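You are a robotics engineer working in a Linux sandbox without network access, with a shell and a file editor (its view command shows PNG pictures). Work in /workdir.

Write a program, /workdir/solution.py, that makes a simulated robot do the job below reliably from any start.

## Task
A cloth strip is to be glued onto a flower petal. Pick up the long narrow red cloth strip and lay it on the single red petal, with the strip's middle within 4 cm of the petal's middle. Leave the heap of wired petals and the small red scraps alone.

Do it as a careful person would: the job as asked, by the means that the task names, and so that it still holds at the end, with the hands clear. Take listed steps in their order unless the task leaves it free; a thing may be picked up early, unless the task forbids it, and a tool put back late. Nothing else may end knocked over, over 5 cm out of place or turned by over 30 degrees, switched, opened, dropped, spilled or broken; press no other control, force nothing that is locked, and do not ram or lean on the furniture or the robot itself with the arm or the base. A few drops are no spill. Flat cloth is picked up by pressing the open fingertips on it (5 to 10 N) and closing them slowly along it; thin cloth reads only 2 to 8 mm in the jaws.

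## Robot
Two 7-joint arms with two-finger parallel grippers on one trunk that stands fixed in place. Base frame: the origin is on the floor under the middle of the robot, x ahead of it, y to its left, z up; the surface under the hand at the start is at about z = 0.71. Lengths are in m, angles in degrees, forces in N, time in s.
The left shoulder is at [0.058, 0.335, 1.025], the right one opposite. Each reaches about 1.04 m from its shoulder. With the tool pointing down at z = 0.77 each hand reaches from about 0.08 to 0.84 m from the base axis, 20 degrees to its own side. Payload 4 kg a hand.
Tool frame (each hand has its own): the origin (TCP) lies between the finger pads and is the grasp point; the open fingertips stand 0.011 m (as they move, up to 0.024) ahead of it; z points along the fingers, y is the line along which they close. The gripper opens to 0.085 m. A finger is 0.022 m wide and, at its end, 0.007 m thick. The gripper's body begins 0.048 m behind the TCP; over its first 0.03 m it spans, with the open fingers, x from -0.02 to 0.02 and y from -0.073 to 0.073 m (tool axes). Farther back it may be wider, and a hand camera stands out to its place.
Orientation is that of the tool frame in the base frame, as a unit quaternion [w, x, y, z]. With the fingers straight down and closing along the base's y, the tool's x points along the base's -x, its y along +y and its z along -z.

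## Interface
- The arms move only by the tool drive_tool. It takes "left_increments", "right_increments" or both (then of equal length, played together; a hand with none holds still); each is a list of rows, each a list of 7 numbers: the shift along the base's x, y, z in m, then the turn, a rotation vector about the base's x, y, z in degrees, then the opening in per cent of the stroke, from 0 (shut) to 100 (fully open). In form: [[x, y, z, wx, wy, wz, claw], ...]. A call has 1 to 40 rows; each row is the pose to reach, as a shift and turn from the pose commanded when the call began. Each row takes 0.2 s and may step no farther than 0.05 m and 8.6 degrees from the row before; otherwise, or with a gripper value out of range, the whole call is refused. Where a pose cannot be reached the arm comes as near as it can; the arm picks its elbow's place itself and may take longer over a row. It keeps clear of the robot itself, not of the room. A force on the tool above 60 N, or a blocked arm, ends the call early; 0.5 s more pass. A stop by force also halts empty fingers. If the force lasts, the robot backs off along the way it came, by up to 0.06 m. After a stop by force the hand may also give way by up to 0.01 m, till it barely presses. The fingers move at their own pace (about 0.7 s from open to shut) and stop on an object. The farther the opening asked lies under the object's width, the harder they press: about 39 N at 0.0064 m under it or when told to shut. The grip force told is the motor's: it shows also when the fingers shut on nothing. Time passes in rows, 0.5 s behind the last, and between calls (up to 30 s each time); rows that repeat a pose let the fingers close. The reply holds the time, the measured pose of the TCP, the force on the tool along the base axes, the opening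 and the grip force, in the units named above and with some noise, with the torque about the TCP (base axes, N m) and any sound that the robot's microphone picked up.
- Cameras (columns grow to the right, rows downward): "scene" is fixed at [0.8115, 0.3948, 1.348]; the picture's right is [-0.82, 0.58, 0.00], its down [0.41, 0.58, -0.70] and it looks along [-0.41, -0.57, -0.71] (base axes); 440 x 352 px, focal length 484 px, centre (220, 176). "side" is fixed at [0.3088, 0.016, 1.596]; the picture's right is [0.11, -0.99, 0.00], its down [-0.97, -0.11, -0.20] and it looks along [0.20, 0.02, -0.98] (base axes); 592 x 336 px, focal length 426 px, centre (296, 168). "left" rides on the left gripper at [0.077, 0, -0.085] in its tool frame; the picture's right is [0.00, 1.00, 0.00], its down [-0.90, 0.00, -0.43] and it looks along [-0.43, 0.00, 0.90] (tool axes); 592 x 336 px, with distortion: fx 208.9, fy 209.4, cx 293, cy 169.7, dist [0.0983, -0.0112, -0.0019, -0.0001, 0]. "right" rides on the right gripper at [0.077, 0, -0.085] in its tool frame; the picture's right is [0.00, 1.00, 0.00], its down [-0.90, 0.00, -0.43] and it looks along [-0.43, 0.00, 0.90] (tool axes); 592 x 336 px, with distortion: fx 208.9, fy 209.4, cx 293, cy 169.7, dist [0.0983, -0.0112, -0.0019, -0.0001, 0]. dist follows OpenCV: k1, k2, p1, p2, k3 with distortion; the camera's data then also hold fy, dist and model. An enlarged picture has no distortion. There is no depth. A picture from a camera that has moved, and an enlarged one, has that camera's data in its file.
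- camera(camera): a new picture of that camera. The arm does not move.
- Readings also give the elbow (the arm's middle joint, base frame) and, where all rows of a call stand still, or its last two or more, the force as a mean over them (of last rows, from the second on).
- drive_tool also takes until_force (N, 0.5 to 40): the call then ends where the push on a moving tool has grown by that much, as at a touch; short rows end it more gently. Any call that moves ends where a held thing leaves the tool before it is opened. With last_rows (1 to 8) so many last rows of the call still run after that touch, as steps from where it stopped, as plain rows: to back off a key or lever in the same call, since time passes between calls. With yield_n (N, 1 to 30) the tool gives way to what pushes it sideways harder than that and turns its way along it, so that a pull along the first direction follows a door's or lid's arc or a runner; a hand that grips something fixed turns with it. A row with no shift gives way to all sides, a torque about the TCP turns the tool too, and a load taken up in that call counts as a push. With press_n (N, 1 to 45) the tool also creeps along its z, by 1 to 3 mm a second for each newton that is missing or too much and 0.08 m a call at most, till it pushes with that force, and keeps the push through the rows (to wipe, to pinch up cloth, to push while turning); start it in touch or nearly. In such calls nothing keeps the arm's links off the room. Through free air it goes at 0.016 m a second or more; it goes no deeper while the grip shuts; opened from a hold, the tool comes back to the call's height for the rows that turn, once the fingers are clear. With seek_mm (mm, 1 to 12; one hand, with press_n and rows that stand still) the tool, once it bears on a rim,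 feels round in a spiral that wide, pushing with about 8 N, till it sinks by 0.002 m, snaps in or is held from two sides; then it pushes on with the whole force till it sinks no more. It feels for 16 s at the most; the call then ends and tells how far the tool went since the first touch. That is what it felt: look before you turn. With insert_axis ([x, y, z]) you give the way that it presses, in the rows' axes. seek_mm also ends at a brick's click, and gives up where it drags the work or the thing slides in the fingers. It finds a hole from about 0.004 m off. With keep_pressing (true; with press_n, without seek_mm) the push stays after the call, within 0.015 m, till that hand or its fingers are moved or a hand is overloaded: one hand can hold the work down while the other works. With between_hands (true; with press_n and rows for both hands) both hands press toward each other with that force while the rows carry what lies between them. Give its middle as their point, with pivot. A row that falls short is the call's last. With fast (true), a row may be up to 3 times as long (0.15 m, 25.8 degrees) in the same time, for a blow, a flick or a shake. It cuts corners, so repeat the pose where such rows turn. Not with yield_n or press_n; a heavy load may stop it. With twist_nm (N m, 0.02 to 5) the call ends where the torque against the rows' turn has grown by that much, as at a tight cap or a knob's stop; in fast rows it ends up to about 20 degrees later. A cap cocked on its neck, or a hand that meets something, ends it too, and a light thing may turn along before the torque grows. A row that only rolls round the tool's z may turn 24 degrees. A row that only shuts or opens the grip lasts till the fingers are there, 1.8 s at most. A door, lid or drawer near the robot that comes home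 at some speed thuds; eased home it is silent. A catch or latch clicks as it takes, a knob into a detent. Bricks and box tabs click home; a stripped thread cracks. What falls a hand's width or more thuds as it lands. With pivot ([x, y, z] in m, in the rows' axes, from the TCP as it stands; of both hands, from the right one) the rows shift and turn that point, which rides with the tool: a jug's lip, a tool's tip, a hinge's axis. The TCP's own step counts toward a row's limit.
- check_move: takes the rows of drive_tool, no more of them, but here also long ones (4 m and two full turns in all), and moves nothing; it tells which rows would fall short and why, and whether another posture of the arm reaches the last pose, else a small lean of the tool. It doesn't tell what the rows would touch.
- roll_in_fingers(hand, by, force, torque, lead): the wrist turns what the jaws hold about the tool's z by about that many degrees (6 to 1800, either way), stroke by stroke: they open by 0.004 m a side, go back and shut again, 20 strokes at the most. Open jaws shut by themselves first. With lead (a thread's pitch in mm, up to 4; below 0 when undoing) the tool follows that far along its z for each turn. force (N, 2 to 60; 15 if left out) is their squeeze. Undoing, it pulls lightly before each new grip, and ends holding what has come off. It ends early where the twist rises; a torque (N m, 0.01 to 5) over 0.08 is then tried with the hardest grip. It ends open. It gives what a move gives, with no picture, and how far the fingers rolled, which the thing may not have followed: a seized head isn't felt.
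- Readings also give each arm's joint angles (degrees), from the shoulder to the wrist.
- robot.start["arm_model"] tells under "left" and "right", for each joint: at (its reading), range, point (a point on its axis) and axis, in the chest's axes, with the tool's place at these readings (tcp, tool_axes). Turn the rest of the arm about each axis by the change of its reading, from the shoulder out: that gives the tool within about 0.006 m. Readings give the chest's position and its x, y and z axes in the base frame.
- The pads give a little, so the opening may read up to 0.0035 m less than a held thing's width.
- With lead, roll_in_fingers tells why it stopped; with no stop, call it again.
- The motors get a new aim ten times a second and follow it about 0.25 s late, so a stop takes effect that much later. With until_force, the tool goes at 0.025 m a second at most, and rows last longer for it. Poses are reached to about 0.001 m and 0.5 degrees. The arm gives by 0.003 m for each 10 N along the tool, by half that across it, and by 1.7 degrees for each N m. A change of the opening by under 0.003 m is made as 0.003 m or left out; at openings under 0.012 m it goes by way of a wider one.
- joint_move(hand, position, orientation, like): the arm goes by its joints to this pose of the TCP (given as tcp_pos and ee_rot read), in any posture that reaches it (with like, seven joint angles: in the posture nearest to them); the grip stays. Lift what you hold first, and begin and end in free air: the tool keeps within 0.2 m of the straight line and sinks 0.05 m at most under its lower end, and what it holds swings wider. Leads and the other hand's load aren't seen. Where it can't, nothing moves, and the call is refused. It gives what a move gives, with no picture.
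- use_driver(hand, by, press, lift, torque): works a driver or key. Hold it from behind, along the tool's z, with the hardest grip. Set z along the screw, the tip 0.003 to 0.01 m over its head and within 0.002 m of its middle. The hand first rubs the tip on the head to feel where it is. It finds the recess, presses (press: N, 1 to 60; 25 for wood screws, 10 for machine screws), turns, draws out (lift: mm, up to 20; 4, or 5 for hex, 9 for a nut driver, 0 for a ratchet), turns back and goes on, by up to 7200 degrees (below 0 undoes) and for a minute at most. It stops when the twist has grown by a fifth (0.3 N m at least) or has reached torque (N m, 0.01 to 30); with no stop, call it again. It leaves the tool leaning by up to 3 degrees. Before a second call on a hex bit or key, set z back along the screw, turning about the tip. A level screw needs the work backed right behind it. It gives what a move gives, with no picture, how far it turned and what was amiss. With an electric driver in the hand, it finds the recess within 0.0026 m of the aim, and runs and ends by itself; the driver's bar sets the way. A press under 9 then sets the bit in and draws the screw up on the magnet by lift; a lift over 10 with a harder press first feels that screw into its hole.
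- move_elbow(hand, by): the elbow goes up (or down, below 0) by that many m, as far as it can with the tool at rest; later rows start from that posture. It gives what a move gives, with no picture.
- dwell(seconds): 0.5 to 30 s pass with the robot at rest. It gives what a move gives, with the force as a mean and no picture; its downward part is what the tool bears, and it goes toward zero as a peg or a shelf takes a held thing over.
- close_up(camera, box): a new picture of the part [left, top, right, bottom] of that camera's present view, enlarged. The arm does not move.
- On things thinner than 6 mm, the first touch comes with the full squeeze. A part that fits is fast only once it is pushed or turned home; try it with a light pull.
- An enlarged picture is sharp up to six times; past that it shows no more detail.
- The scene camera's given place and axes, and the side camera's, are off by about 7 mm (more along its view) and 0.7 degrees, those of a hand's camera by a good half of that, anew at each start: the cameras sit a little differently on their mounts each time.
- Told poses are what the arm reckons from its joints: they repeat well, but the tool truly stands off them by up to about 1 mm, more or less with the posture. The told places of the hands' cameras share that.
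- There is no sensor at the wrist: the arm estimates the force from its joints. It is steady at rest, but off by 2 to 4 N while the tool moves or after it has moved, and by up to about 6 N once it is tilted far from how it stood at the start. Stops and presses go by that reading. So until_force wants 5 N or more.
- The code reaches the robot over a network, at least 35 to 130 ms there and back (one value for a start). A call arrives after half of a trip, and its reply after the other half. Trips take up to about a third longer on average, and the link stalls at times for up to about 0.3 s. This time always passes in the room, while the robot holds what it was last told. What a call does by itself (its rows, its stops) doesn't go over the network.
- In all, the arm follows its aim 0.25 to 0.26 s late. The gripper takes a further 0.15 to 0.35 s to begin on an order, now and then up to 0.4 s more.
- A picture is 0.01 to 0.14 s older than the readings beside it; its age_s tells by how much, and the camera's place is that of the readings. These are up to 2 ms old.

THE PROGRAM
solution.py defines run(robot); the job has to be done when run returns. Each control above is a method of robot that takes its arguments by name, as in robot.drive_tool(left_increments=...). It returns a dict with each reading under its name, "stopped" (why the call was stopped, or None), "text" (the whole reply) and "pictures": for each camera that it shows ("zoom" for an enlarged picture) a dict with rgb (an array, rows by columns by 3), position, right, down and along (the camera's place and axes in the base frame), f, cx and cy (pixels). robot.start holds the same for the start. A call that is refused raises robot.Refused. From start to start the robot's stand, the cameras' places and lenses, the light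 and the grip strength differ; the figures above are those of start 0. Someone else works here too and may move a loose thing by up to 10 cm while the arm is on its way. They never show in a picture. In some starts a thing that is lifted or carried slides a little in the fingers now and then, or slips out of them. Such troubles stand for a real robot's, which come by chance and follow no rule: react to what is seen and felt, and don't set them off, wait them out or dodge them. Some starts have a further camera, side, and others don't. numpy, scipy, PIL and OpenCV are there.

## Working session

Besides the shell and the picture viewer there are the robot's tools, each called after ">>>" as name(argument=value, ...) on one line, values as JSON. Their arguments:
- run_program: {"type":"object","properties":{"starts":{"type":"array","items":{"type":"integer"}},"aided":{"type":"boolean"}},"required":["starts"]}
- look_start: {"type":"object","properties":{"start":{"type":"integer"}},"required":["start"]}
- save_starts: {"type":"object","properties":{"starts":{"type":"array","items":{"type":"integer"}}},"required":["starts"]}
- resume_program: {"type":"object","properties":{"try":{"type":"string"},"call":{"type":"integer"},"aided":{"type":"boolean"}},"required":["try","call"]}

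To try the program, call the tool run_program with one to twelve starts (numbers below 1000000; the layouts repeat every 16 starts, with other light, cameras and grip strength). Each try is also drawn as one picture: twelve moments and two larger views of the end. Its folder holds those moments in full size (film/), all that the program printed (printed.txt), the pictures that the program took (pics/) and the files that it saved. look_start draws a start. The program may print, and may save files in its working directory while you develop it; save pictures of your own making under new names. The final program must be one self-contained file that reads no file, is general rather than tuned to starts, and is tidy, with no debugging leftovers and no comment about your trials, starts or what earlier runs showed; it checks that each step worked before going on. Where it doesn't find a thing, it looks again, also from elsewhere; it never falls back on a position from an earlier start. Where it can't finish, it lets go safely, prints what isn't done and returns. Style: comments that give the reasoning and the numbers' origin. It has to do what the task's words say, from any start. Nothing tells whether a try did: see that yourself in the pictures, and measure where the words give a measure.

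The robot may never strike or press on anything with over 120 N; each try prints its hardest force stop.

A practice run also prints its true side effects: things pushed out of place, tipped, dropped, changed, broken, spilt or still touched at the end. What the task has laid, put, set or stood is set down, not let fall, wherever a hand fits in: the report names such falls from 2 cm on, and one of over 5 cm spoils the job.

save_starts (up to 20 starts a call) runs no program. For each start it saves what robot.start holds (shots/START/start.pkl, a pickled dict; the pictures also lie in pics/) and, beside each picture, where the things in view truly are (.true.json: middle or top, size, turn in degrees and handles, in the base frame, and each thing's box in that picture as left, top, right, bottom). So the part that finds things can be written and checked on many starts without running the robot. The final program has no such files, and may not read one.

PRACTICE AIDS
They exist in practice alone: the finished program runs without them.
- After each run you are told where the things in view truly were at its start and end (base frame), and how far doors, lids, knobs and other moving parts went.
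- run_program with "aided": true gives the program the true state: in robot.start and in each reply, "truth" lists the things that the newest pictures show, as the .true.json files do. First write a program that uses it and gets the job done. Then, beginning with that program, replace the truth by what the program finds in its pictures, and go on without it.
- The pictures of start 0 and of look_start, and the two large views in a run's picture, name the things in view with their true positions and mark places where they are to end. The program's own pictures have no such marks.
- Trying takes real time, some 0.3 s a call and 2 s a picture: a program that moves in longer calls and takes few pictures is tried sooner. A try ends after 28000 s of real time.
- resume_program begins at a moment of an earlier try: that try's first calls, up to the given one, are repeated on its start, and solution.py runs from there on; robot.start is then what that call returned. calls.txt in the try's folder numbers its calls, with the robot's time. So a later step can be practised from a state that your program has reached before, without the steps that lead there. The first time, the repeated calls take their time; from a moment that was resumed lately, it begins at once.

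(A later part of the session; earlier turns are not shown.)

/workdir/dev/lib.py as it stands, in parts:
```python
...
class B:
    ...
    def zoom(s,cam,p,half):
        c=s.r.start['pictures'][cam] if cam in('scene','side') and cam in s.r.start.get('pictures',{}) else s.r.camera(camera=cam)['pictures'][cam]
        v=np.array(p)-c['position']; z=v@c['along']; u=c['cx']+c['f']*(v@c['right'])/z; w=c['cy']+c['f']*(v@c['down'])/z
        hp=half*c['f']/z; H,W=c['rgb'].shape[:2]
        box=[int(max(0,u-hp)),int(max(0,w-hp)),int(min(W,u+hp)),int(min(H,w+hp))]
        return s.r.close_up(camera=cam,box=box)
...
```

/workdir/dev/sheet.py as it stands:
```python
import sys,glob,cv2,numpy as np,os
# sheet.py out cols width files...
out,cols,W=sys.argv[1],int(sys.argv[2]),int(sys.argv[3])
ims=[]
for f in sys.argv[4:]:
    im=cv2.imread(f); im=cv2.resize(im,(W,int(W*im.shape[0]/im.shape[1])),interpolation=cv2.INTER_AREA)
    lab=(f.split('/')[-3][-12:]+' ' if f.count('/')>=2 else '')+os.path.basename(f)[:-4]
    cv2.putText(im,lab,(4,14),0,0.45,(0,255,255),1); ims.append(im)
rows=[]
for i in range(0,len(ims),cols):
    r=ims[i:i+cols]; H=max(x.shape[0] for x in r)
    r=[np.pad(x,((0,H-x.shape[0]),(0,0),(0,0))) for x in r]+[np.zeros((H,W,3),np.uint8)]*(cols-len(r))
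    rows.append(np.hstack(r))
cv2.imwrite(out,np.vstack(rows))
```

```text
open t 29.9 [0.4111, 0.0999, 0.7349] F [0.0, -0.3, 3.3] op 0.03 g 0.0 None []
   # open right strip [0.407, 0.102, 0.712] top 0.713 open 1.0 ends [0.493, 0.104, 0.712] [0.321, 0.102, 0.711] | petal [0.407, 0.099, 0.711] top 0.715 [0.34, 0.145, 0.71]
up t 31.8 [0.4111, 0.0999, 0.8546] F [0.9, 0.7, 0.9] op 0.03 g 0.1 None []
   # up right strip [0.407, 0.102, 0.714] top 0.717 open 1.0 ends [0.492, 0.103, 0.712] [0.321, 0.1, 0.711] | petal [0.407, 0.099, 0.712] top 0.715 [0.34, 0.145, 0.71]
   # up left strip [0.407, 0.102, 0.714] top 0.717 open 1.0 ends [0.492, 0.103, 0.712] [0.321, 0.1, 0.711] | petal [0.407, 0.099, 0.712] top 0.715 [0.34, 0.145, 0.71]
up t 33.5 [0.4111, 0.0399, 0.8842] F [-0.4, 1.3, -0.2] op 0.0851 g 0.1 None []
   # up2 right strip [0.407, 0.102, 0.714] top 0.717 open 1.0 ends [0.492, 0.103, 0.712] [0.321, 0.1, 0.711] | petal [0.407, 0.099, 0.712] top 0.715 [0.34, 0.145, 0.71]
   # up2 scene strip [0.407, 0.102, 0.714] top 0.717 open 1.0 ends [0.492, 0.103, 0.712] [0.321, 0.1, 0.711] | petal [0.407, 0.099, 0.712] top 0.715 [0.34, 0.145, 0.71]

start 11: the program ran to its end; ended at 38 s after 37 calls; force stops 0; side effects: none; picture: runs/006_start11/film.png
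truly, at the start (base frame, m): cloth strip middle [0.45, -0.15, 0.711], its own corners [[0.531, -0.121, 0.711], [0.365, -0.165, 0.71], [0.369, -0.179, 0.71], [0.535, -0.135, 0.711]], 100% lying open; plain petal middle [0.461, 0.1, 0.712], its own corners [[0.394, 0.145, 0.71], [0.37, 0.068, 0.71], [0.512, 0.034, 0.71], [0.531, 0.149, 0.71]], 100% lying open; stem wire middle [0.739, 0.309, 0.721], turned -7.0 degrees; stem wire middle [0.74, 0.306, 0.721], turned -7.0 degrees; stem wire middle [0.742, 0.312, 0.721], turned -7.0 degrees; stem wire middle [0.75, 0.291, 0.721], turned -5.0 degrees; stem wire middle [0.753, 0.282, 0.721], turned -4.0 degrees; stem wire middle [0.753, 0.288, 0.721], turned -5.0 degrees; stem wire middle [0.75, 0.3, 0.721], turned -6.0 degrees; stem wire middle [0.75, 0.303, 0.721], turned -7.0 degrees; stem wire middle [0.756, 0.294, 0.721], turned -6.0 degrees; stem wire middle [0.756, 0.297, 0.721], turned -6.0 degrees; stem wire middle [0.761, 0.279, 0.721], turned -4.0 degrees; stem wire middle [0.761, 0.285, 0.721], turned -4.0 degrees; stem wire middle [0.737, 0.063, 0.728], turned -166.0 degrees; cloth offcut middle [0.772, -0.242, 0.721], its own corners [[0.761, -0.258, 0.72], [0.784, -0.242, 0.721], [0.783, -0.227, 0.72], [0.76, -0.243, 0.72]], 100% lying open
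truly, at the end (base frame, m): cloth strip middle [0.456, 0.098, 0.714], its own corners [[0.536, 0.106, 0.712], [0.376, 0.107, 0.711], [0.376, 0.092, 0.711], [0.537, 0.091, 0.712]], 100% lying open; plain petal middle [0.452, 0.1, 0.712], its own corners [[0.384, 0.145, 0.71], [0.361, 0.068, 0.71], [0.503, 0.034, 0.71], [0.522, 0.15, 0.71]], 100% lying open; stem wire middle [0.737, 0.063, 0.728], turned -166.0 degrees; glue gun cord middle [0.805, -0.127, 0.731]; stem wire middle [0.75, 0.291, 0.721], turned -5.0 degrees; stem wire middle [0.753, 0.288, 0.721], turned -5.0 degrees; stem wire middle [0.761, 0.279, 0.721], turned -4.0 degrees; stem wire middle [0.74, 0.306, 0.721], turned -7.0 degrees; stem wire middle [0.739, 0.309, 0.721], turned -7.0 degrees; stem wire middle [0.761, 0.285, 0.721], turned -4.0 degrees; stem wire middle [0.75, 0.3, 0.721], turned -6.0 degrees; stem wire middle [0.756, 0.294, 0.721], turned -6.0 degrees; stem wire middle [0.75, 0.303, 0.721], turned -7.0 degrees; stem wire middle [0.742, 0.312, 0.721], turned -7.0 degrees; stem wire middle [0.756, 0.297, 0.721], turned -6.0 degrees; cloth offcut middle [0.775, -0.221, 0.721], its own corners [[0.76, -0.229, 0.72], [0.788, -0.225, 0.721], [0.789, -0.212, 0.72], [0.761, -0.217, 0.72]], 100% lying open
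[0.494, -0.137, 0.728] [0.39, -0.166, 0.738] | petal [0.461, 0.1, 0.712] top 0.715 [0.394, 0.145, 0.71]
   # lift left strip [0.446, -0.151, 0.762] top 0.79 open 0.79 ends [0.494, -0.137, 0.728] [0.39, -0.166, 0.739] | petal [0.461, 0.1, 0.712] top 0.715 [0.394, 0.145, 0.71]
carry t 23.6 [0.4609, 0.0995, 0.8099] F [-0.5, -0.2, 0.9] op 0.0069 g 14.2 None []
   # carry right strip [0.457, 0.099, 0.765] top 0.792 open 0.77 ends [0.506, 0.1, 0.731] [0.398, 0.1, 0.741] | petal [0.461, 0.1, 0.712] top 0.715 [0.394, 0.145, 0.71]
   # carry left strip [0.457, 0.099, 0.765] top 0.792 open 0.77 ends [0.506, 0.1, 0.73] [0.398, 0.1, 0.742] | petal [0.461, 0.1, 0.712] top 0.715 [0.394, 0.145, 0.71]
   # carry scene strip [0.457, 0.099, 0.765] top 0.793 open 0.77 ends [0.506, 0.1, 0.731] [0.398, 0.098, 0.742] | petal [0.461, 0.1, 0.712] top 0.715 [0.394, 0.145, 0.71]
carry t 24.8 [0.4616, 0.1001, 0.8101] F [-0.5, -0.2, 0.9] op 0.0069 g 14.7 None []
dn t 27.7 [0.4608, 0.1005, 0.7449] F [-0.5, 0.2, 0.6] op 0.0069 g 13.7 None []
   # dn right strip [0.458, 0.1, 0.716] top 0.727 open 1.0 ends [0.531, 0.1, 0.714] [0.384, 0.1, 0.711] | petal [0.461, 0.1, 0.712] top 0.715 [0.394, 0.145, 0.71]
touch t 30.1 [0.4613, 0.0999, 0.7355] F [-0.6, -1.1, 0.7] op 0.0069 g 14.3 stopped in row 8 (right hand): the force on the tool changed by as much as was asked; the commanded pose now lies on the row's line, as far along as the tool got []
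open t 32.8 [0.4616, 0.1001, 0.7346] F [0.2, -0.8, 4.5] op 0.0304 g 0.1 None []
   # open right strip [0.456, 0.1, 0.713] top 0.717 open 1.0 ends [0.539, 0.1, 0.712] [0.373, 0.1, 0.712] | petal [0.453, 0.1, 0.711] top 0.715 [0.385, 0.146, 0.71]
up t 34.9 [0.4606, 0.0995, 0.8524] F [0.0, -0.6, 0.8] op 0.0304 g 0.0 None []
   # up right strip [0.456, 0.098, 0.714] top 0.721 open 1.0 ends [0.536, 0.098, 0.712] [0.376, 0.1, 0.711] | petal [0.452, 0.1, 0.712] top 0.715 [0.384, 0.145, 0.71]
   # up left strip [0.456, 0.098, 0.714] top 0.721 open 1.0 ends [0.536, 0.098, 0.712] [0.376, 0.1, 0.711] | petal [0.452, 0.1, 0.712] top 0.715 [0.384, 0.145, 0.71]
up t 36.8 [0.4606, 0.04, 0.8824] F [-1.5, -0.4, 1.5] op 0.0853 g 0.0 None []
   # up2 right strip [0.456, 0.098, 0.714] top 0.721 open 1.0 ends [0.536, 0.098, 0.712] [0.376, 0.1, 0.711] | petal [0.452, 0.1, 0.712] top 0.715 [0.384, 0.145, 0.71]
   # up2 scene strip [0.456, 0.098, 0.714] top 0.721 open 1.0 ends [0.536, 0.098, 0.712] [0.376, 0.1, 0.711] | petal [0.452, 0.1, 0.712] top 0.715 [0.384, 0.145, 0.71]

start 15: the program ran to its end; ended at 34 s after 37 calls; force stops 0; side effects: none; picture: runs/006_start15/film.png
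truly, at the start (base frame, m): cloth strip middle [0.45, -0.15, 0.711], its own corners [[0.531, -0.121, 0.711], [0.365, -0.165, 0.71], [0.369, -0.179, 0.71], [0.535, -0.135, 0.711]], 100% lying open; plain petal middle [0.461, 0.1, 0.712], its own corners [[0.394, 0.145, 0.71], [0.37, 0.068, 0.71], [0.512, 0.034, 0.71], [0.531, 0.149, 0.71]], 100% lying open; stem wire middle [0.737, 0.063, 0.728], turned -166.0 degrees; cloth offcut middle [0.779, -0.309, 0.721], its own corners [[0.761, -0.317, 0.72], [0.796, -0.312, 0.72], [0.797, -0.301, 0.72], [0.762, -0.305, 0.72]], 100% lying open; cloth offcut middle [0.772, -0.242, 0.721], its own corners [[0.761, -0.258, 0.72], [0.784, -0.242, 0.721], [0.783, -0.227, 0.72], [0.76, -0.243, 0.72]], 100% lying open; cloth offcut middle [0.775, -0.221, 0.721], its own corners [[0.76, -0.229, 0.72], [0.788, -0.225, 0.721], [0.789, -0.212, 0.72], [0.761, -0.217, 0.72]], 100% lying open; cloth offcut middle [0.793, -0.274, 0.721], its own corners [[0.786, -0.283, 0.72], [0.809, -0.275, 0.721], [0.8, -0.265, 0.721], [0.778, -0.274, 0.72]], 100% lying open; cloth offcut middle [0.793, -0.251, 0.721], its own corners [[0.781, -0.254, 0.721], [0.806, -0.265, 0.722], [0.805, -0.249, 0.722], [0.78, -0.237, 0.72]], 100% lying open; cloth offcut middle [0.81, -0.266, 0.721], its own corners [[0.811, -0.279, 0.72], [0.822, -0.256, 0.721], [0.809, -0.253, 0.721], [0.798, -0.276, 0.72]], 100% lying open; cloth offcut middle [0.808, -0.251, 0.722], its own corners [[0.795, -0.257, 0.722], [0.817, -0.257, 0.722], [0.822, -0.245, 0.722], [0.8, -0.245, 0.722]], 100% lying open; cloth offcut middle [0.802, -0.23, 0.721], its own corners [[0.79, -0.243, 0.72], [0.817, -0.23, 0.72], [0.814, -0.217, 0.72], [0.787, -0.23, 0.72]], 100% lying open;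 stem wire middle [0.753, 0.282, 0.721], turned -4.0 degrees; stem wire middle [0.75, 0.291, 0.721], turned -5.0 degrees; stem wire middle [0.753, 0.288, 0.721], turned -5.0 degrees; stem wire middle [0.74, 0.306, 0.721], turned -7.0 degrees; stem wire middle [0.739, 0.309, 0.721], turned -7.0 degrees
truly, at the end (base frame, m): cloth strip middle [0.461, 0.097, 0.713], its own corners [[0.546, 0.106, 0.712], [0.376, 0.103, 0.711], [0.376, 0.088, 0.711], [0.547, 0.091, 0.711]], 100% lying open; plain petal middle [0.46, 0.099, 0.712], its own corners [[0.393, 0.145, 0.71], [0.369, 0.068, 0.71], [0.511, 0.033, 0.71], [0.531, 0.149, 0.71]], 100% lying open; stem wire middle [0.737, 0.063, 0.728], turned -166.0 degrees; glue gun cord middle [0.805, -0.127, 0.731]; stem wire middle [0.753, 0.282, 0.721], turned -4.0 degrees; stem wire middle [0.75, 0.291, 0.721], turned -5.0 degrees; stem wire middle [0.753, 0.288, 0.721], turned -5.0 degrees; stem wire middle [0.74, 0.306, 0.721], turned -7.0 degrees; stem wire middle [0.739, 0.309, 0.721], turned -7.0 degrees; stem wire middle [0.761, 0.285, 0.721], turned -4.0 degrees; stem wire middle [0.75, 0.3, 0.721], turned -6.0 degrees; stem wire middle [0.756, 0.294, 0.721], turned -6.0 degrees; stem wire middle [0.75, 0.303, 0.721], turned -7.0 degrees; stem wire middle [0.742, 0.312, 0.721], turned -7.0 degrees; stem wire middle [0.756, 0.297, 0.721], turned -6.0 degrees; cloth offcut middle [0.775, -0.221, 0.721], its own corners [[0.76, -0.229, 0.72], [0.788, -0.225, 0.721], [0.789, -0.212, 0.72], [0.761, -0.217, 0.72]], 100% lying open
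0.724] [0.398, -0.166, 0.727] | petal [0.461, 0.1, 0.712] top 0.715 [0.394, 0.145, 0.71]
   # lift left strip [0.451, -0.152, 0.758] top 0.789 open 0.78 ends [0.5, -0.137, 0.726] [0.397, -0.166, 0.728] | petal [0.461, 0.1, 0.712] top 0.715 [0.394, 0.145, 0.71]
carry t 22.1 [0.4607, 0.0999, 0.8103] F [0.7, 1.7, -2.1] op 0.0011 g 38.5 None []
   # carry right strip [0.46, 0.097, 0.763] top 0.794 open 0.8 ends [0.514, 0.1, 0.733] [0.403, 0.096, 0.734] | petal [0.461, 0.1, 0.712] top 0.715 [0.394, 0.145, 0.71]
   # carry left strip [0.46, 0.098, 0.764] top 0.794 open 0.79 ends [0.514, 0.1, 0.734] [0.403, 0.096, 0.734] | petal [0.461, 0.1, 0.712] top 0.715 [0.394, 0.145, 0.71]
   # carry scene strip [0.46, 0.098, 0.764] top 0.794 open 0.8 ends [0.514, 0.1, 0.734] [0.404, 0.096, 0.734] | petal [0.461, 0.1, 0.712] top 0.715 [0.394, 0.145, 0.71]
carry t 23.0 [0.4606, 0.0997, 0.8106] F [0.8, -0.9, -0.7] op 0.0011 g 37.9 None []
dn t 25.8 [0.4612, 0.1004, 0.744] F [0.2, 0.3, -1.1] op 0.0011 g 38.9 None []
   # dn right strip [0.461, 0.098, 0.715] top 0.728 open 1.0 ends [0.538, 0.1, 0.713] [0.384, 0.098, 0.711] | petal [0.461, 0.1, 0.712] top 0.715 [0.394, 0.146, 0.71]
touch t 28.0 [0.4617, 0.1006, 0.7355] F [-0.7, 2.3, -1.4] op 0.0011 g 38.6 stopped in row 8 (right hand): the force on the tool changed by as much as was asked; the commanded pose now lies on the row's line, as far along as the tool got []
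open t 30.8 [0.4618, 0.1012, 0.735] F [2.3, -0.6, 3.8] op 0.03 g 0.0 None []
   # open right strip [0.462, 0.098, 0.712] top 0.713 open 1.0 ends [0.548, 0.1, 0.712] [0.376, 0.096, 0.711] | petal [0.46, 0.099, 0.711] top 0.714 [0.393, 0.145, 0.71]
up t 32.6 [0.4607, 0.0998, 0.8516] F [1.4, 1.2, -1.2] op 0.03 g 0.1 None []
   # up right strip [0.461, 0.097, 0.713] top 0.716 open 1.0 ends [0.546, 0.098, 0.712] [0.376, 0.096, 0.711] | petal [0.46, 0.099, 0.712] top 0.715 [0.393, 0.145, 0.71]
   # up left strip [0.461, 0.097, 0.713] top 0.716 open 1.0 ends [0.546, 0.098, 0.712] [0.376, 0.096, 0.711] | petal [0.46, 0.099, 0.712] top 0.715 [0.393, 0.145, 0.71]
up t 34.1 [0.4609, 0.0401, 0.8808] F [0.2, 1.6, -2.2] op 0.0851 g 0.1 None []
   # up2 right strip [0.461, 0.097, 0.713] top 0.716 open 1.0 ends [0.546, 0.098, 0.712] [0.376, 0.096, 0.711] | petal [0.46, 0.099, 0.712] top 0.715 [0.393, 0.145, 0.71]
   # up2 scene strip [0.461, 0.097, 0.713] top 0.716 open 1.0 ends [0.546, 0.098, 0.712] [0.376, 0.096, 0.711] | petal [0.46, 0.099, 0.712] top 0.715 [0.393, 0.145, 0.71]
```

```bash
cd /workdir; ls runs/006_start0/pics | grep png | tr '\n' ' '; cat runs/006_start0/pics/$(ls runs/006_start0/pics | grep zoom.json | head -1)
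F=""; for s in 0 1 3 4 5 6 7 8 9 10 11 15; do F="$F $(ls runs/006_start$s/pics/*zoom.png | head -1)"; done; python3 dev/sheet.py dev/a.png 4 380 $F
python3 -c "
import cv2,glob
for f in glob.glob('runs/006_start0/pics/*zoom.png'): print(cv2.imread(f).shape)"
```

```text
000_left.png 000_right.png 000_scene.png 000_side.png 002_left.png 003_scene.png 005_right.png 007_right.png 010_right.png 013_right.png 016_right.png 018_right.png 019_left.png 022_right.png 023_left.png 024_scene.png 027_right.png 031_right.png 033_right.png 034_left.png 037_right.png 038_scene.png 039_right.png 040_zoom.png 041_left.png 042_zoom.png {"position": [0.5115, 0.117, 0.9671], "right": [1.0, 0.0044, 0.0021], "down": [0.0031, -0.9044, 0.4266], "along": [0.0038, -0.4266, -0.9044], "f": 383.7, "cx": 298.5, "cy": 293.7, "age_s": 0.032}(335, 592, 3)
(335, 592, 3)
```

View /workdir/dev/a.png

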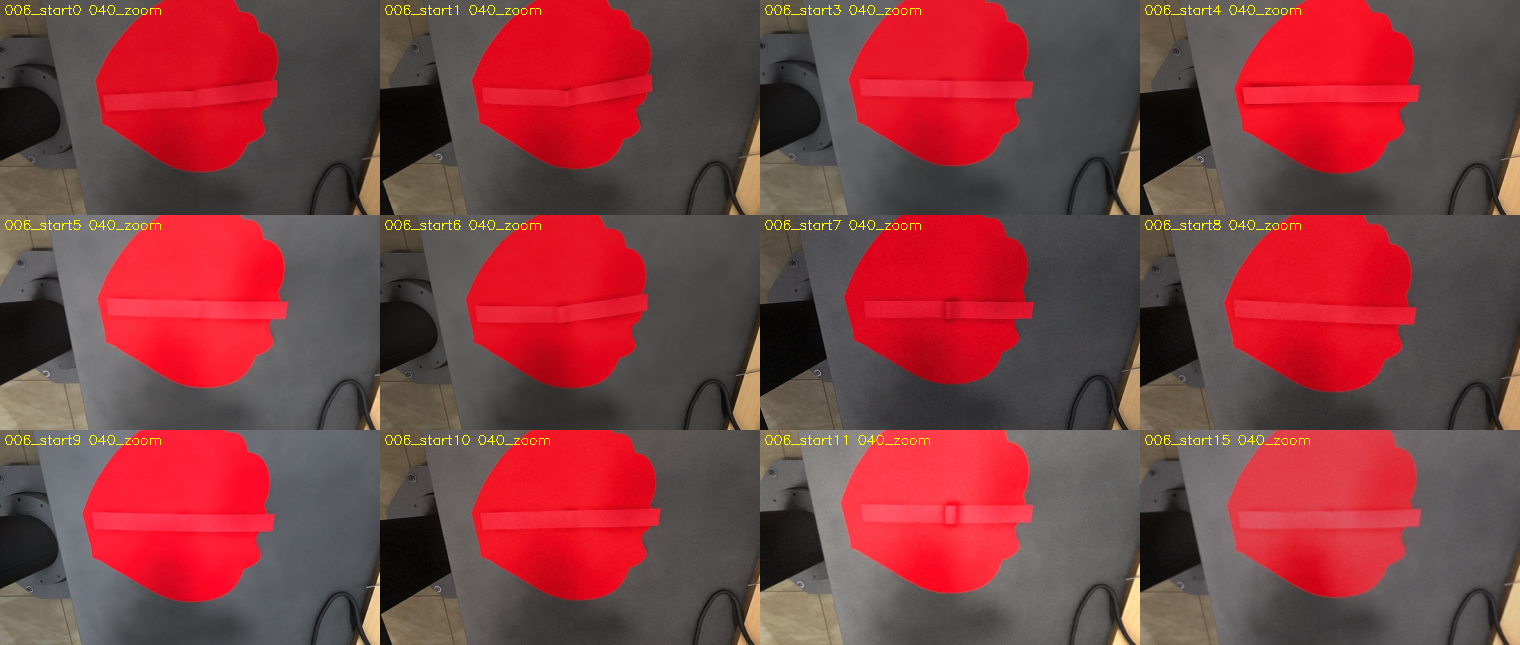

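```bash
cd /workdir; cat > dev/vis0.py <<'E'
import numpy as np, cv2, json, glob, pickle
def load(f):
    p=json.load(open(f[:-4]+'.json')); p={k:(np.array(v) if isinstance(v,list) else v) for k,v in p.items()}
    p['rgb']=cv2.imread(f)[:,:,::-1].copy(); return p
def project(pic,pts):
    v=pts-pic['position']; z=v@pic['along']; ok=z>0.02; z=np.where(ok,z,1)
    x=v@pic['right']/z; y=v@pic['down']/z; r2=x*x+y*y; ok&=r2<3
    if 'dist' in pic:
        k1,k2,p1,p2,k3=pic['dist']; g=1+r2*(k1+r2*(k2+r2*k3))
        x,y=x*g+2*p1*x*y+p2*(r2+2*x*x), y*g+p1*(r2+2*y*y)+2*p2*x*y
    u=pic['cx']+pic['f']*x; w=pic['cy']+pic.get('fy',pic['f'])*y
    H,W=pic['rgb'].shape[:2]
    return u,w,ok&(u>=0)&(u<=W-1)&(w>=0)&(w<=H-1)
def top(pic,c,half,z=0.711):
    a=np.arange(-half,half,0.001); X,Y=np.meshgrid(c[0]+a,c[1]+a)
    u,w,ok=project(pic,np.dstack([X,Y,np.full_like(X,z)]))
    im=cv2.remap(pic['rgb'],u.astype('f4'),w.astype('f4'),cv2.INTER_LINEAR); im[~ok]=0
    return im,ok
def redness(im):
    r,g,b=[cv2.GaussianBlur(im[...,i].astype('f4'),(0,0),1.0) for i in range(3)]
    return (r-np.maximum(g,b)-1.5*np.maximum(g-b,0))/(r+50)
E
cat > dev/t1.py <<'E'
from vis0 import *
disc=lambda d: cv2.getStructuringElement(cv2.MORPH_ELLIPSE,(d,d))
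rows=[]
for s,x in [(0,.51),(7,.41),(11,.46),(15,.46),(4,.41)]:
    row=[]
    for n in ['033_right','037_right','040_zoom']:
        p=load(f'../runs/006_start{s}/pics/{n}.png'); im,ok=top(p,(x,.1),.125)
        red=(redness(im)>0.25).astype('u1'); pet=cv2.erode(cv2.morphologyEx(red,cv2.MORPH_OPEN,disc(27)),disc(7))
        g=cv2.GaussianBlur(im[...,1:].astype('f4').mean(2),(0,0),1.5); g2=np.where(pet>0,g,255).astype('f4')
        th=(g-cv2.morphologyEx(g2,cv2.MORPH_OPEN,disc(27)))*pet
        row+= [im[...,::-1],cv2.applyColorMap(np.clip(th*6,0,255).astype('u1'),cv2.COLORMAP_JET)]
    rows.append(np.hstack(row))
cv2.imwrite('a.png',np.vstack(rows))
rows=[]
for s,cams in [(15,['scene','side','left','right']),(7,['scene','side','left','right']),(11,['scene','side','left','right'])]:
    row=[]
    for c in cams:
        p=load(f'../shots/{s}/pics/000_{c}.png') if c in('scene','side') else load(f'../runs/006_start{s}/pics/'+{'left':'002_left','right':'005_right'}[c]+'.png')
        r=cv2.applyColorMap(np.clip(redness(p['rgb'])*400,0,255).astype('u1'),cv2.COLORMAP_JET)
        row.append(cv2.resize(r,(400,260)))
    rows.append(np.hstack(row))
cv2.imwrite('b.png',np.vstack(rows))
E
cd dev; python3 t1.py
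```

```text
(no output)
```

View /workdir/dev/a.png

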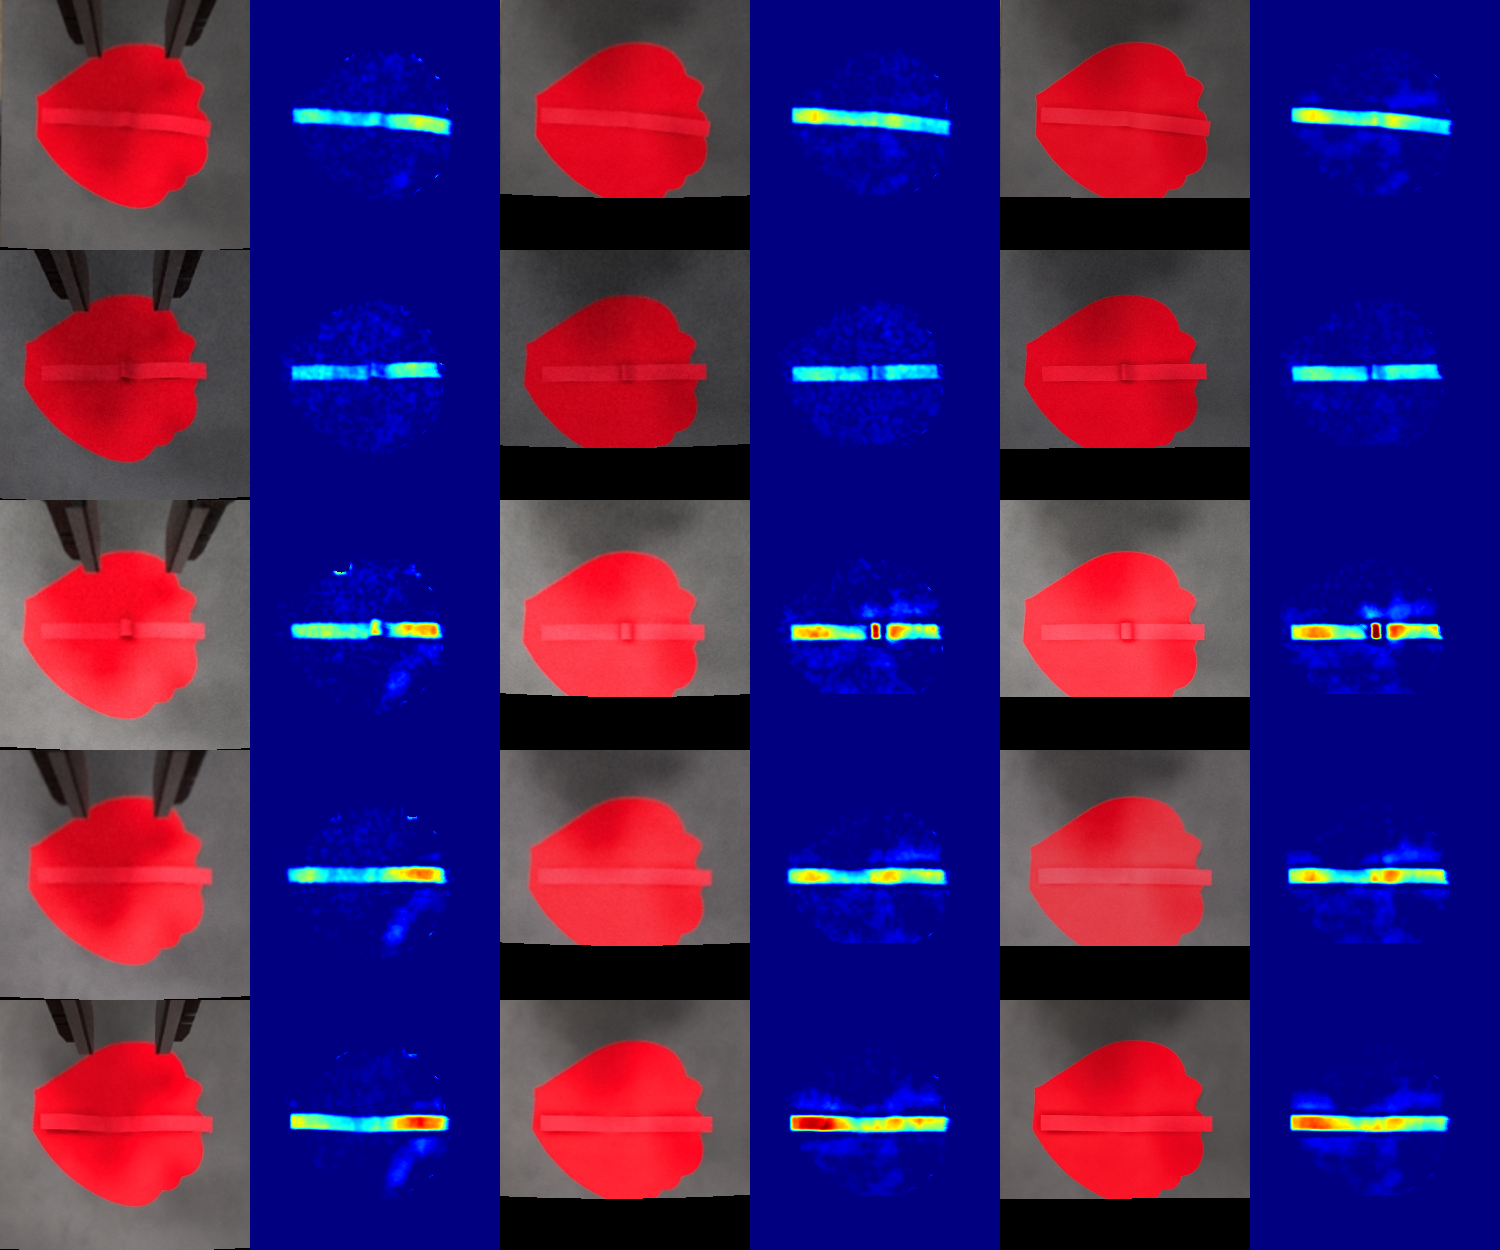

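View /workdir/dev/b.png

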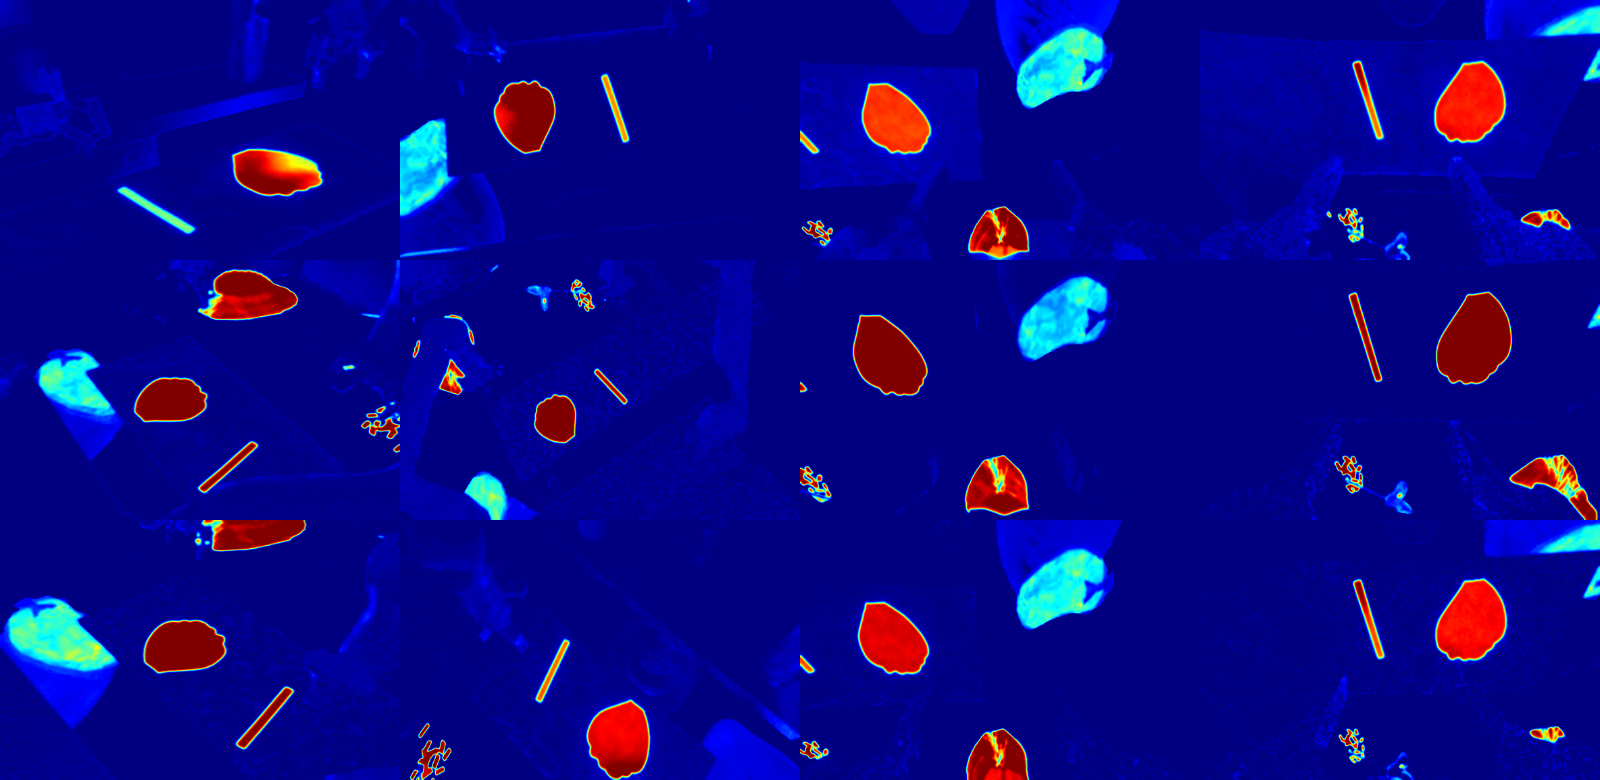

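```bash
cd /workdir; cat > dev/vision.py <<'E'
# ---------------------------------------------------------------- seeing

@dataclass
class Petal:
    middle: np.ndarray  # x, y in the base frame
    heading: float      # of its long axis, degrees from the base's x
    area: float         # of its convex outline, m^2
    whole: bool         # not cut by the picture's edge, and of full size


@dataclass
class Strip:
    line: np.ndarray    # points along its centre line, 1 mm apart
    on_petal: np.ndarray  # for each of these points: is the petal under it?

    @property
    def length(self):
        return len(self.line) * PIXEL

    @property
    def middle(self):
        return self.line[len(self.line) // 2]

    def heading_at(self, index):
        """Direction over the 5 cm round a point: about what a pinch spans."""
        ahead = self.line[min(index + 25, len(self.line) - 1)]
        return heading_of(ahead - self.line[max(index - 25, 0)])


def heading_of(vector):
    return float(np.degrees(np.arctan2(vector[1], vector[0])))


def direction(heading):
    return np.array([np.cos(np.radians(heading)), np.sin(np.radians(heading))])


def distance(a, b):
    return float(np.linalg.norm(np.asarray(a)[:2] - np.asarray(b)[:2]))


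def disc(size):
    return cv2.getStructuringElement(cv2.MORPH_ELLIPSE, (size, size))


def blobs(mask, least):
    """The connected parts of a mask that have at least so many pixels."""
    count, labels, stats, _ = cv2.connectedComponentsWithStats(mask)
    return [(labels == i).astype(np.uint8) for i in range(1, count)
            if stats[i, cv2.CC_STAT_AREA] >= least]


def project(picture, points):
    """Columns and rows of base-frame points, and whether they are in view."""
    rays = points - picture["position"]
    depth = rays @ picture["along"]
    in_view = depth > 0.02
    depth = np.where(in_view, depth, 1.0)
    x, y = rays @ picture["right"] / depth, rays @ picture["down"] / depth
    r2 = x * x + y * y
    if picture.get("dist") is not None:
        in_view &= r2 < 3.0  # past the corners the lens model folds back
        k1, k2, p1, p2, k3 = picture["dist"]
        gain = 1 + r2 * (k1 + r2 * (k2 + r2 * k3))
        x, y = (x * gain + 2 * p1 * x * y + p2 * (r2 + 2 * x * x),
                y * gain + p1 * (r2 + 2 * y * y) + 2 * p2 * x * y)
    column = picture["cx"] + picture["f"] * x
    row = picture["cy"] + picture.get("fy", picture["f"]) * y
    height, width = picture["rgb"].shape[:2]
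    in_view &= (column >= 0) & (column <= width - 1) & (row >= 0) & (row <= height - 1)
    return column.astype(np.float32), row.astype(np.float32), in_view


class TopView:
    """A picture redrawn as the table seen from above, at 1 mm a pixel.

    Strip and petal are flat, so they show their true place, size and shape
    here, whichever camera took the picture.
    """

    def __init__(self, picture, table_z):
        x, y = np.meshgrid(*(np.arange(low, high, PIXEL) for low, high in zip(*WORK_AREA)))
        points = np.dstack([x, y, np.full_like(x, table_z + CLOTH_THICKNESS)])
        column, row, seen = project(picture, points)
        # Rays flatter than 1 in 2 smear a small scrap out into a long streak.
        eye = picture["position"]
        seen &= np.hypot(x - eye[0], y - eye[1]) < 2 * (eye[2] - table_z)
        rgb = cv2.remap(np.ascontiguousarray(picture["rgb"]), column, row, cv2.INTER_LINEAR)
        r, g, b = cv2.split(cv2.GaussianBlur(rgb.astype(np.float32), (0, 0), 1.2))
        self.seen = seen
        # Red's lead over the other colours, as a share so that the light's
        # strength cancels. Green over blue counts against it (wood, the orange
        # glue gun); the 50 keeps the grain in dark parts from counting.
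        self.redness = (r - np.maximum(g, b) - 1.5 * np.maximum(g - b, 0)) / (r + 50)
        self.red = ((self.redness > RED) & seen).astype(np.uint8)
        self.paleness = (g + b) / 2
        self.wooden = (g - b) / (r + 50) > WOODEN
        self.broad = cv2.morphologyEx(self.red, cv2.MORPH_OPEN, disc(BROADER_THAN_STRIP))
        self.petal_mask = np.zeros_like(self.red)
        self.petals = self._find_petals()

    @staticmethod
    def place(pixels):
        """Base-frame x, y of (column, row) pixels."""
        return np.asarray(pixels, float) * PIXEL + WORK_AREA[0]

    @staticmethod
    def sample(image, places):
        """An image's values at base-frame places; 0 outside the work area."""
        column, row = ((np.asarray(places) - WORK_AREA[0]) / PIXEL).T
        return ndimage.map_coordinates(image, [row, column], order=0)

    def _on_table(self, blob):
        """The heap and the scraps lie on a wooden board, the two things that
        we want on the grey table: look at the 2 cm round the blob."""
        ring = (cv2.dilate(blob, np.ones((41, 41), np.uint8)) > 0) & self.seen & (self.red == 0)
        return not ring.any() or self.wooden[ring].mean() < 0.25

    def _find_petals(self):
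        petals = []
        for blob in blobs(self.broad, 0.4 * PETAL_AREA[0] / PIXEL ** 2):
            # The convex outline closes the notch that a finger may hide.
            hull = cv2.convexHull(cv2.findNonZero(blob))
            moments = cv2.moments(hull)
            area = moments["m00"] * PIXEL ** 2
            if (area > PETAL_AREA[1] or blob.sum() < 0.8 * moments["m00"]
                    or np.median(self.redness[blob > 0]) < DEEP_RED or not self._on_table(blob)):
                continue
            middle = self.place([moments["m10"] / moments["m00"], moments["m01"] / moments["m00"]])
            cut = (~self.seen[cv2.dilate(blob, disc(5)) > 0]).any()
            petals.append(Petal(middle, self._long_axis(hull, middle), area,
                                area >= PETAL_AREA[0] and not cut))
            self.petal_mask |= blob
        return petals

    def _long_axis(self, hull, middle):
        """The longest chord through the middle: the strip overhangs least there."""
        inside = cv2.fillConvexPoly(np.zeros_like(self.red), hull, 1)
        steps = np.arange(-0.15, 0.15, PIXEL / 2)[:, None]
        chords = [float(self.sample(inside, middle + steps * direction(heading)).sum())
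                  for heading in range(180)]
        return float(np.argmax(ndimage.gaussian_filter1d(chords, 6, mode="wrap")))

    def _pale_bands(self):
        """Where the petal is paler, over a strip's width, than on either side."""
        inner = cv2.erode(self.petal_mask, disc(7))  # the rim is mixed with grey
        bands = np.zeros_like(inner)
        if inner.any():
            left, top, width, height = cv2.boundingRect(inner)
            box = np.s_[top:top + height, left:left + width]
            pale, inside = self.paleness[box], inner[box] > 0
            # Taking the least and then the greatest value under a disc wipes
            # out narrow pale bands and leaves the broad light and shade.
            least = cv2.erode(np.where(inside, pale, np.float32(255)), disc(BROADER_THAN_STRIP + 6))
            ground = cv2.dilate(np.where(inside, least, np.float32(0)), disc(BROADER_THAN_STRIP + 6))
            bands[box] = inside & (pale - ground > PALER)
        return bands

    def strips(self):
        """Long narrow red things on the table, on the petal or across its rim."""
        marks = (self.red & (1 - self.broad)) | self._pale_bands()
        marks = cv2.morphologyEx(marks, cv2.MORPH_OPEN, disc(7))  # drops specks and slivers
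        strips = []
        # The shadow of a crease or the petal's rim breaks the band for up to 2 cm.
        for group in blobs(cv2.dilate(marks, disc(21)), 2000):
            blob = group & marks
            line = self._centre_line(self.place(cv2.findNonZero(blob)[:, 0]))
            length = len(line) * PIXEL
            width = blob.sum() * PIXEL ** 2 / length
            if (SHORTEST_STRIP <= length <= STRIP_LENGTH[1]
                    and STRIP_WIDTH[0] <= width <= STRIP_WIDTH[1] and self._on_table(blob)):
                strips.append(Strip(line, self.sample(self.petal_mask, line) > 0))
        return strips

    @staticmethod
    def _centre_line(points):
        """A parabola through the points follows a bent or kinked strip too."""
        mean = points.mean(axis=0)
        axes = np.linalg.svd(points - mean, full_matrices=False)[2]
        along, across = axes @ (points - mean).T
        steps = np.linspace(along.min(), along.max(), 50)
        curve = mean + np.c_[steps, np.polyval(np.polyfit(along, across, 2), steps)] @ axes
        arc = np.r_[0, np.cumsum(np.linalg.norm(np.diff(curve, axis=0), axis=1))]
        even = np.arange(0, arc[-1], PIXEL)
        return np.c_[np.interp(even, arc, curve[:, 0]), np.interp(even, arc, curve[:, 1])]
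E
cat > dev/head.py <<'E'
from dataclasses import dataclass

import cv2
import numpy as np
from scipy import ndimage
from scipy.spatial.transform import Rotation

TABLE_Z = 0.71
WORK_AREA = np.array([[0.10, -0.60], [0.90, 0.60]])
PIXEL = 0.001
CLOTH_THICKNESS = 0.001
STRIP_LENGTH = (0.14, 0.21)
SHORTEST_STRIP = 0.06
STRIP_WIDTH = (0.007, 0.026)
PETAL_AREA = (0.016, 0.027)
BROADER_THAN_STRIP = 29
RED = 0.2
DEEP_RED = 0.34
WOODEN = 0.09
PALER = 8

E
cat > dev/t2.py <<'E'
import sys,glob,json,time,os
exec(open('head.py').read()+open('vision.py').read())
from vis0 import load
def truth(s):
    for f in glob.glob(f'../shots/{s}/pics/*.true.json'):
        for t in json.load(open(f))['things']:
            if t['name']=='cloth strip': return np.array(t['centre'][:2])
for s in range(36):
    c=truth(s); o=f'{s:2d} '
    for cam in ['scene','side','left','right']:
        v=TopView(load(f'../shots/{s}/pics/000_{cam}.png'),0.71)
        o+=f'|{cam[:2]} '
        for p in v.petals: o+=f"{'P' if p.whole else 'p'}{np.round((p.middle-c-[0.008,0.251])*1000).astype(int).tolist()} a{p.area*1e4:.0f} h{p.heading:.0f} "
        for t in v.strips(): o+=f"S{np.round((t.middle-c)*1000).astype(int).tolist()} l{t.length*1000:.0f} "
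    print(o)
E
cd dev; time python3 t2.py
```

```text
 0 |sc P[6, -13] a196 h90 S[-7, -13] l181 |si P[2, 3] a227 h20 S[1, 4] l177 S[-161, 735] l72 |le p[10, 0] a218 h88 |ri p[26, -46] a67 h20 S[4, 0] l172 
 1 |sc P[-5, 6] a234 h20 S[-7, 2] l182 |si P[3, 4] a232 h20 S[2, 4] l179 |le p[447, 225] a87 h57 S[83, 255] l104 S[431, 650] l71 |ri p[41, -28] a82 h60 S[42, 8] l96 
 2 |sc P[-8, 3] a228 h20 S[-10, 1] l178 |si P[1, -2] a230 h19 S[-1, -1] l178 |le p[48, -3] a74 h88 |ri p[34, -46] a64 h42 S[32, 6] l116 
 3 |sc P[5, -14] a219 h21 S[3, -12] l177 S[94, 470] l85 |si P[5, 8] a235 h20 S[6, 7] l180 S[-124, 638] l76 |le p[1, 1] a225 h27 S[55, 14] l60 |ri p[16, -33] a117 h48 S[5, -1] l156 
 4 |sc P[-2, -2] a227 h21 S[-1, -2] l179 |si P[2, -8] a230 h20 S[3, -10] l179 |le p[436, 216] a118 h3 p[360, 342] a98 h42 |ri 
 5 |sc P[2, 14] a235 h20 S[4, 13] l180 S[-259, 446] l105 S[-194, 518] l65 S[414, 673] l94 |si P[3, -4] a231 h19 S[2, -5] l179 |le p[2, -3] a227 h22 S[15, -3] l150 |ri S[20, 12] l137 
 6 |sc P[6, -4] a228 h22 S[8, -5] l180 |si P[4, -3] a229 h20 S[4, -1] l178 |le p[5, -6] a211 h90 |ri p[21, -37] a121 h47 S[8, -6] l163 
 7 |sc P[8, 7] a233 h20 S[6, 7] l178 |si P[10, 9] a235 h19 S[9, 9] l180 |le |ri S[461, 449] l87 
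 8 |sc P[8, -6] a229 h23 S[9, -4] l180 |si P[7, 4] a231 h19 S[7, 4] l179 |le p[20, 3] a167 h98 |ri p[31, -23] a128 h53 S[28, -1] l135 
 9 |sc p[-4, -1] a204 h9 S[2, 9] l173 |si P[-5, -4] a228 h19 S[-4, -3] l177 |le P[2, 3] a229 h19 S[1, 3] l176 S[-106, 548] l63 |ri S[17, 3] l144 
10 |sc P[-14, 6] a238 h21 S[-13, 0] l181 |si P[5, 14] a230 h19 S[4, 15] l177 |le p[25, 2] a168 h97 p[449, 216] a71 h7 p[375, 358] a111 h41 S[40, 12] l104 |ri 
11 |sc P[-1, 23] a248 h21 S[-1, 15] l183 S[-139, 600] l64 S[318, 621] l80 |si p[-6, 2] a227 h20 S[-8, 2] l177 |le p[36, -4] a124 h99 |ri S[-6, 2] l172 
12 |sc P[-4, -13] a222 h20 S[-5, -9] l176 |si P[-1, -1] a231 h20 S[-1, -2] l179 |le p[24, -2] a179 h97 p[449, 213] a71 h5 S[40, 3] l108 |ri 
13 |sc P[5, -5] a224 h21 S[7, -4] l176 S[116, 477] l65 |si P[9, 0] a236 h20 S[8, -1] l180 |le p[35, -2] a109 h98 |ri S[33, 10] l105 
14 |sc P[7, -24] a217 h22 S[20, -14] l149 S[99, 458] l130 |si P[6, 7] a234 h20 S[7, 5] l180 |le p[6, -3] a225 h22 S[13, 1] l157 |ri S[18, 7] l145 
15 |sc P[-8, -14] a228 h20 S[-7, -13] l177 |si P[2, 3] a235 h19 S[1, 1] l179 S[-32, 490] l90 S[-96, 597] l120 |le p[5, -1] a220 h27 S[14, 2] l153 |ri S[17, 4] l135 
16 |sc P[-3, 7] a229 h20 S[-5, 9] l177 |si P[4, 3] a236 h19 S[4, 2] l180 |le p[18, 0] a188 h96 |ri S[21, -2] l131 
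17 |sc P[11, -6] a227 h21 S[9, -4] l178 |si P[3, 1] a231 h20 S[4, 1] l179 S[-195, 589] l108 |le p[21, 2] a164 h98 p[448, 220] a78 h7 S[36, 4] l96 |ri S[51, 18] l61 
18 |sc P[-12, 9] a225 h19 S[-14, 11] l179 |si P[3, 4] a233 h19 S[0, 4] l179 |le |ri S[3, 5] l163 
19 |sc P[2, 0] a224 h21 S[5, 2] l176 S[109, 501] l67 |si P[0, -2] a228 h19 S[-1, 0] l177 |le p[7, -7] a214 h91 |ri p[24, -30] a86 h40 S[10, 5] l158 
20 |sc P[-1, -16] a226 h20 S[-2, -15] l178 |si P[-7, 3] a234 h20 S[-7, 2] l179 |le p[24, 2] a168 h98 p[446, 210] a79 h4 S[38, 11] l100 |ri 
21 |sc P[-8, -2] a242 h21 S[-7, -9] l185 |si P[4, -6] a232 h19 S[4, -7] l179 |le p[34, -1] a142 h99 |ri S[37, 15] l101 
22 |sc P[16, -2] a239 h19 S[12, -2] l182 |si p[1, -1] a231 h21 S[3, 0] l178 |le p[4, 3] a214 h28 S[51, 22] l66 |ri S[21, 10] l129 
23 |sc P[13, 7] a225 h21 S[14, 10] l167 S[99, 547] l63 |si P[6, 10] a235 h20 S[6, 8] l180 |le p[438, 224] a115 h4 S[76, 230] l68 |ri S[14, 3] l146 
24 |sc P[-16, 14] a243 h21 S[-14, 10] l181 |si P[-9, -2] a238 h20 S[-10, -3] l181 |le p[31, 0] a134 h98 |ri S[23, 8] l131 
25 |sc P[-21, 7] a244 h20 S[-24, 0] l187 |si P[-2, -3] a230 h19 S[-1, -3] l178 |le p[16, 1] a196 h101 |ri p[21, -35] a110 h45 S[3, -2] l171 
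26 |sc P[4, -7] a231 h19 S[5, -8] l177 |si P[4, 6] a231 h20 p[382, 367] a88 h29 S[5, 5] l179 S[-2, 528] l140 S[-75, 574] l61 S[361, 600] l156 |le P[428, 230] a171 h4 S[72, 255] l102 |ri S[70, 205] l75 
27 |sc P[-3, -2] a229 h22 S[3, -1] l167 |si P[4, 2] a226 h20 S[4, 4] l176 |le p[39, -3] a110 h98 |ri S[24, 2] l134 
28 |sc P[0, -10] a228 h20 S[8, -8] l160 |si P[1, 4] a234 h20 S[2, 4] l180 |le |ri 
29 |sc P[4, 18] a239 h20 S[5, 16] l180 |si P[-3, -5] a230 h20 S[-5, -4] l178 |le p[20, -1] a197 h97 |ri S[41, 22] l90 
30 |sc P[-3, -2] a226 h18 S[-6, 1] l177 |si P[14, 1] a245 h19 S[12, -1] l185 |le p[1, -1] a225 h25 S[10, 3] l153 |ri S[0, 8] l183 
31 |sc P[2, 0] a225 h21 S[2, 2] l178 |si P[7, 9] a233 h20 S[5, 9] l179 |le p[36, 2] a115 h98 |ri 
32 |sc P[0, -3] a226 h20 S[-2, -4] l179 S[134, 508] l134 |si P[7, -9] a226 h20 S[6, -7] l177 S[-141, 728] l63 S[-51, 740] l62 |le p[-1, -7] a222 h87 |ri p[24, -49] a87 h36 S[1, -7] l168 
33 |sc P[14, 11] a224 h19 |si P[4, 2] a230 h20 p[388, 233] a70 h3 S[3, 3] l179 |le |ri S[69, 199] l66 
34 |sc P[-7, -5] a224 h21 S[-8, -5] l178 S[131, 518] l127 |si P[9, 0] a233 h20 S[8, -1] l179 S[-190, 567] l78 S[-181, 673] l88 |le p[19, -1] a170 h98 |ri S[37, 8] l96 
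35 |sc P[-13, 21] a226 h21 S[-11, 19] l175 S[56, 233] l62 S[-40, 334] l67 |si P[-5, -2] a227 h19 S[-5, -1] l177 S[-233, 580] l88 |le P[-1, 1] a222 h20 S[-1, 6] l174 |ri p[24, -31] a70 h21 S[15, 12] l145 S[72, 255] l65 
real	0m11.584s
user	0m11.353s
sys	0m0.856s
```

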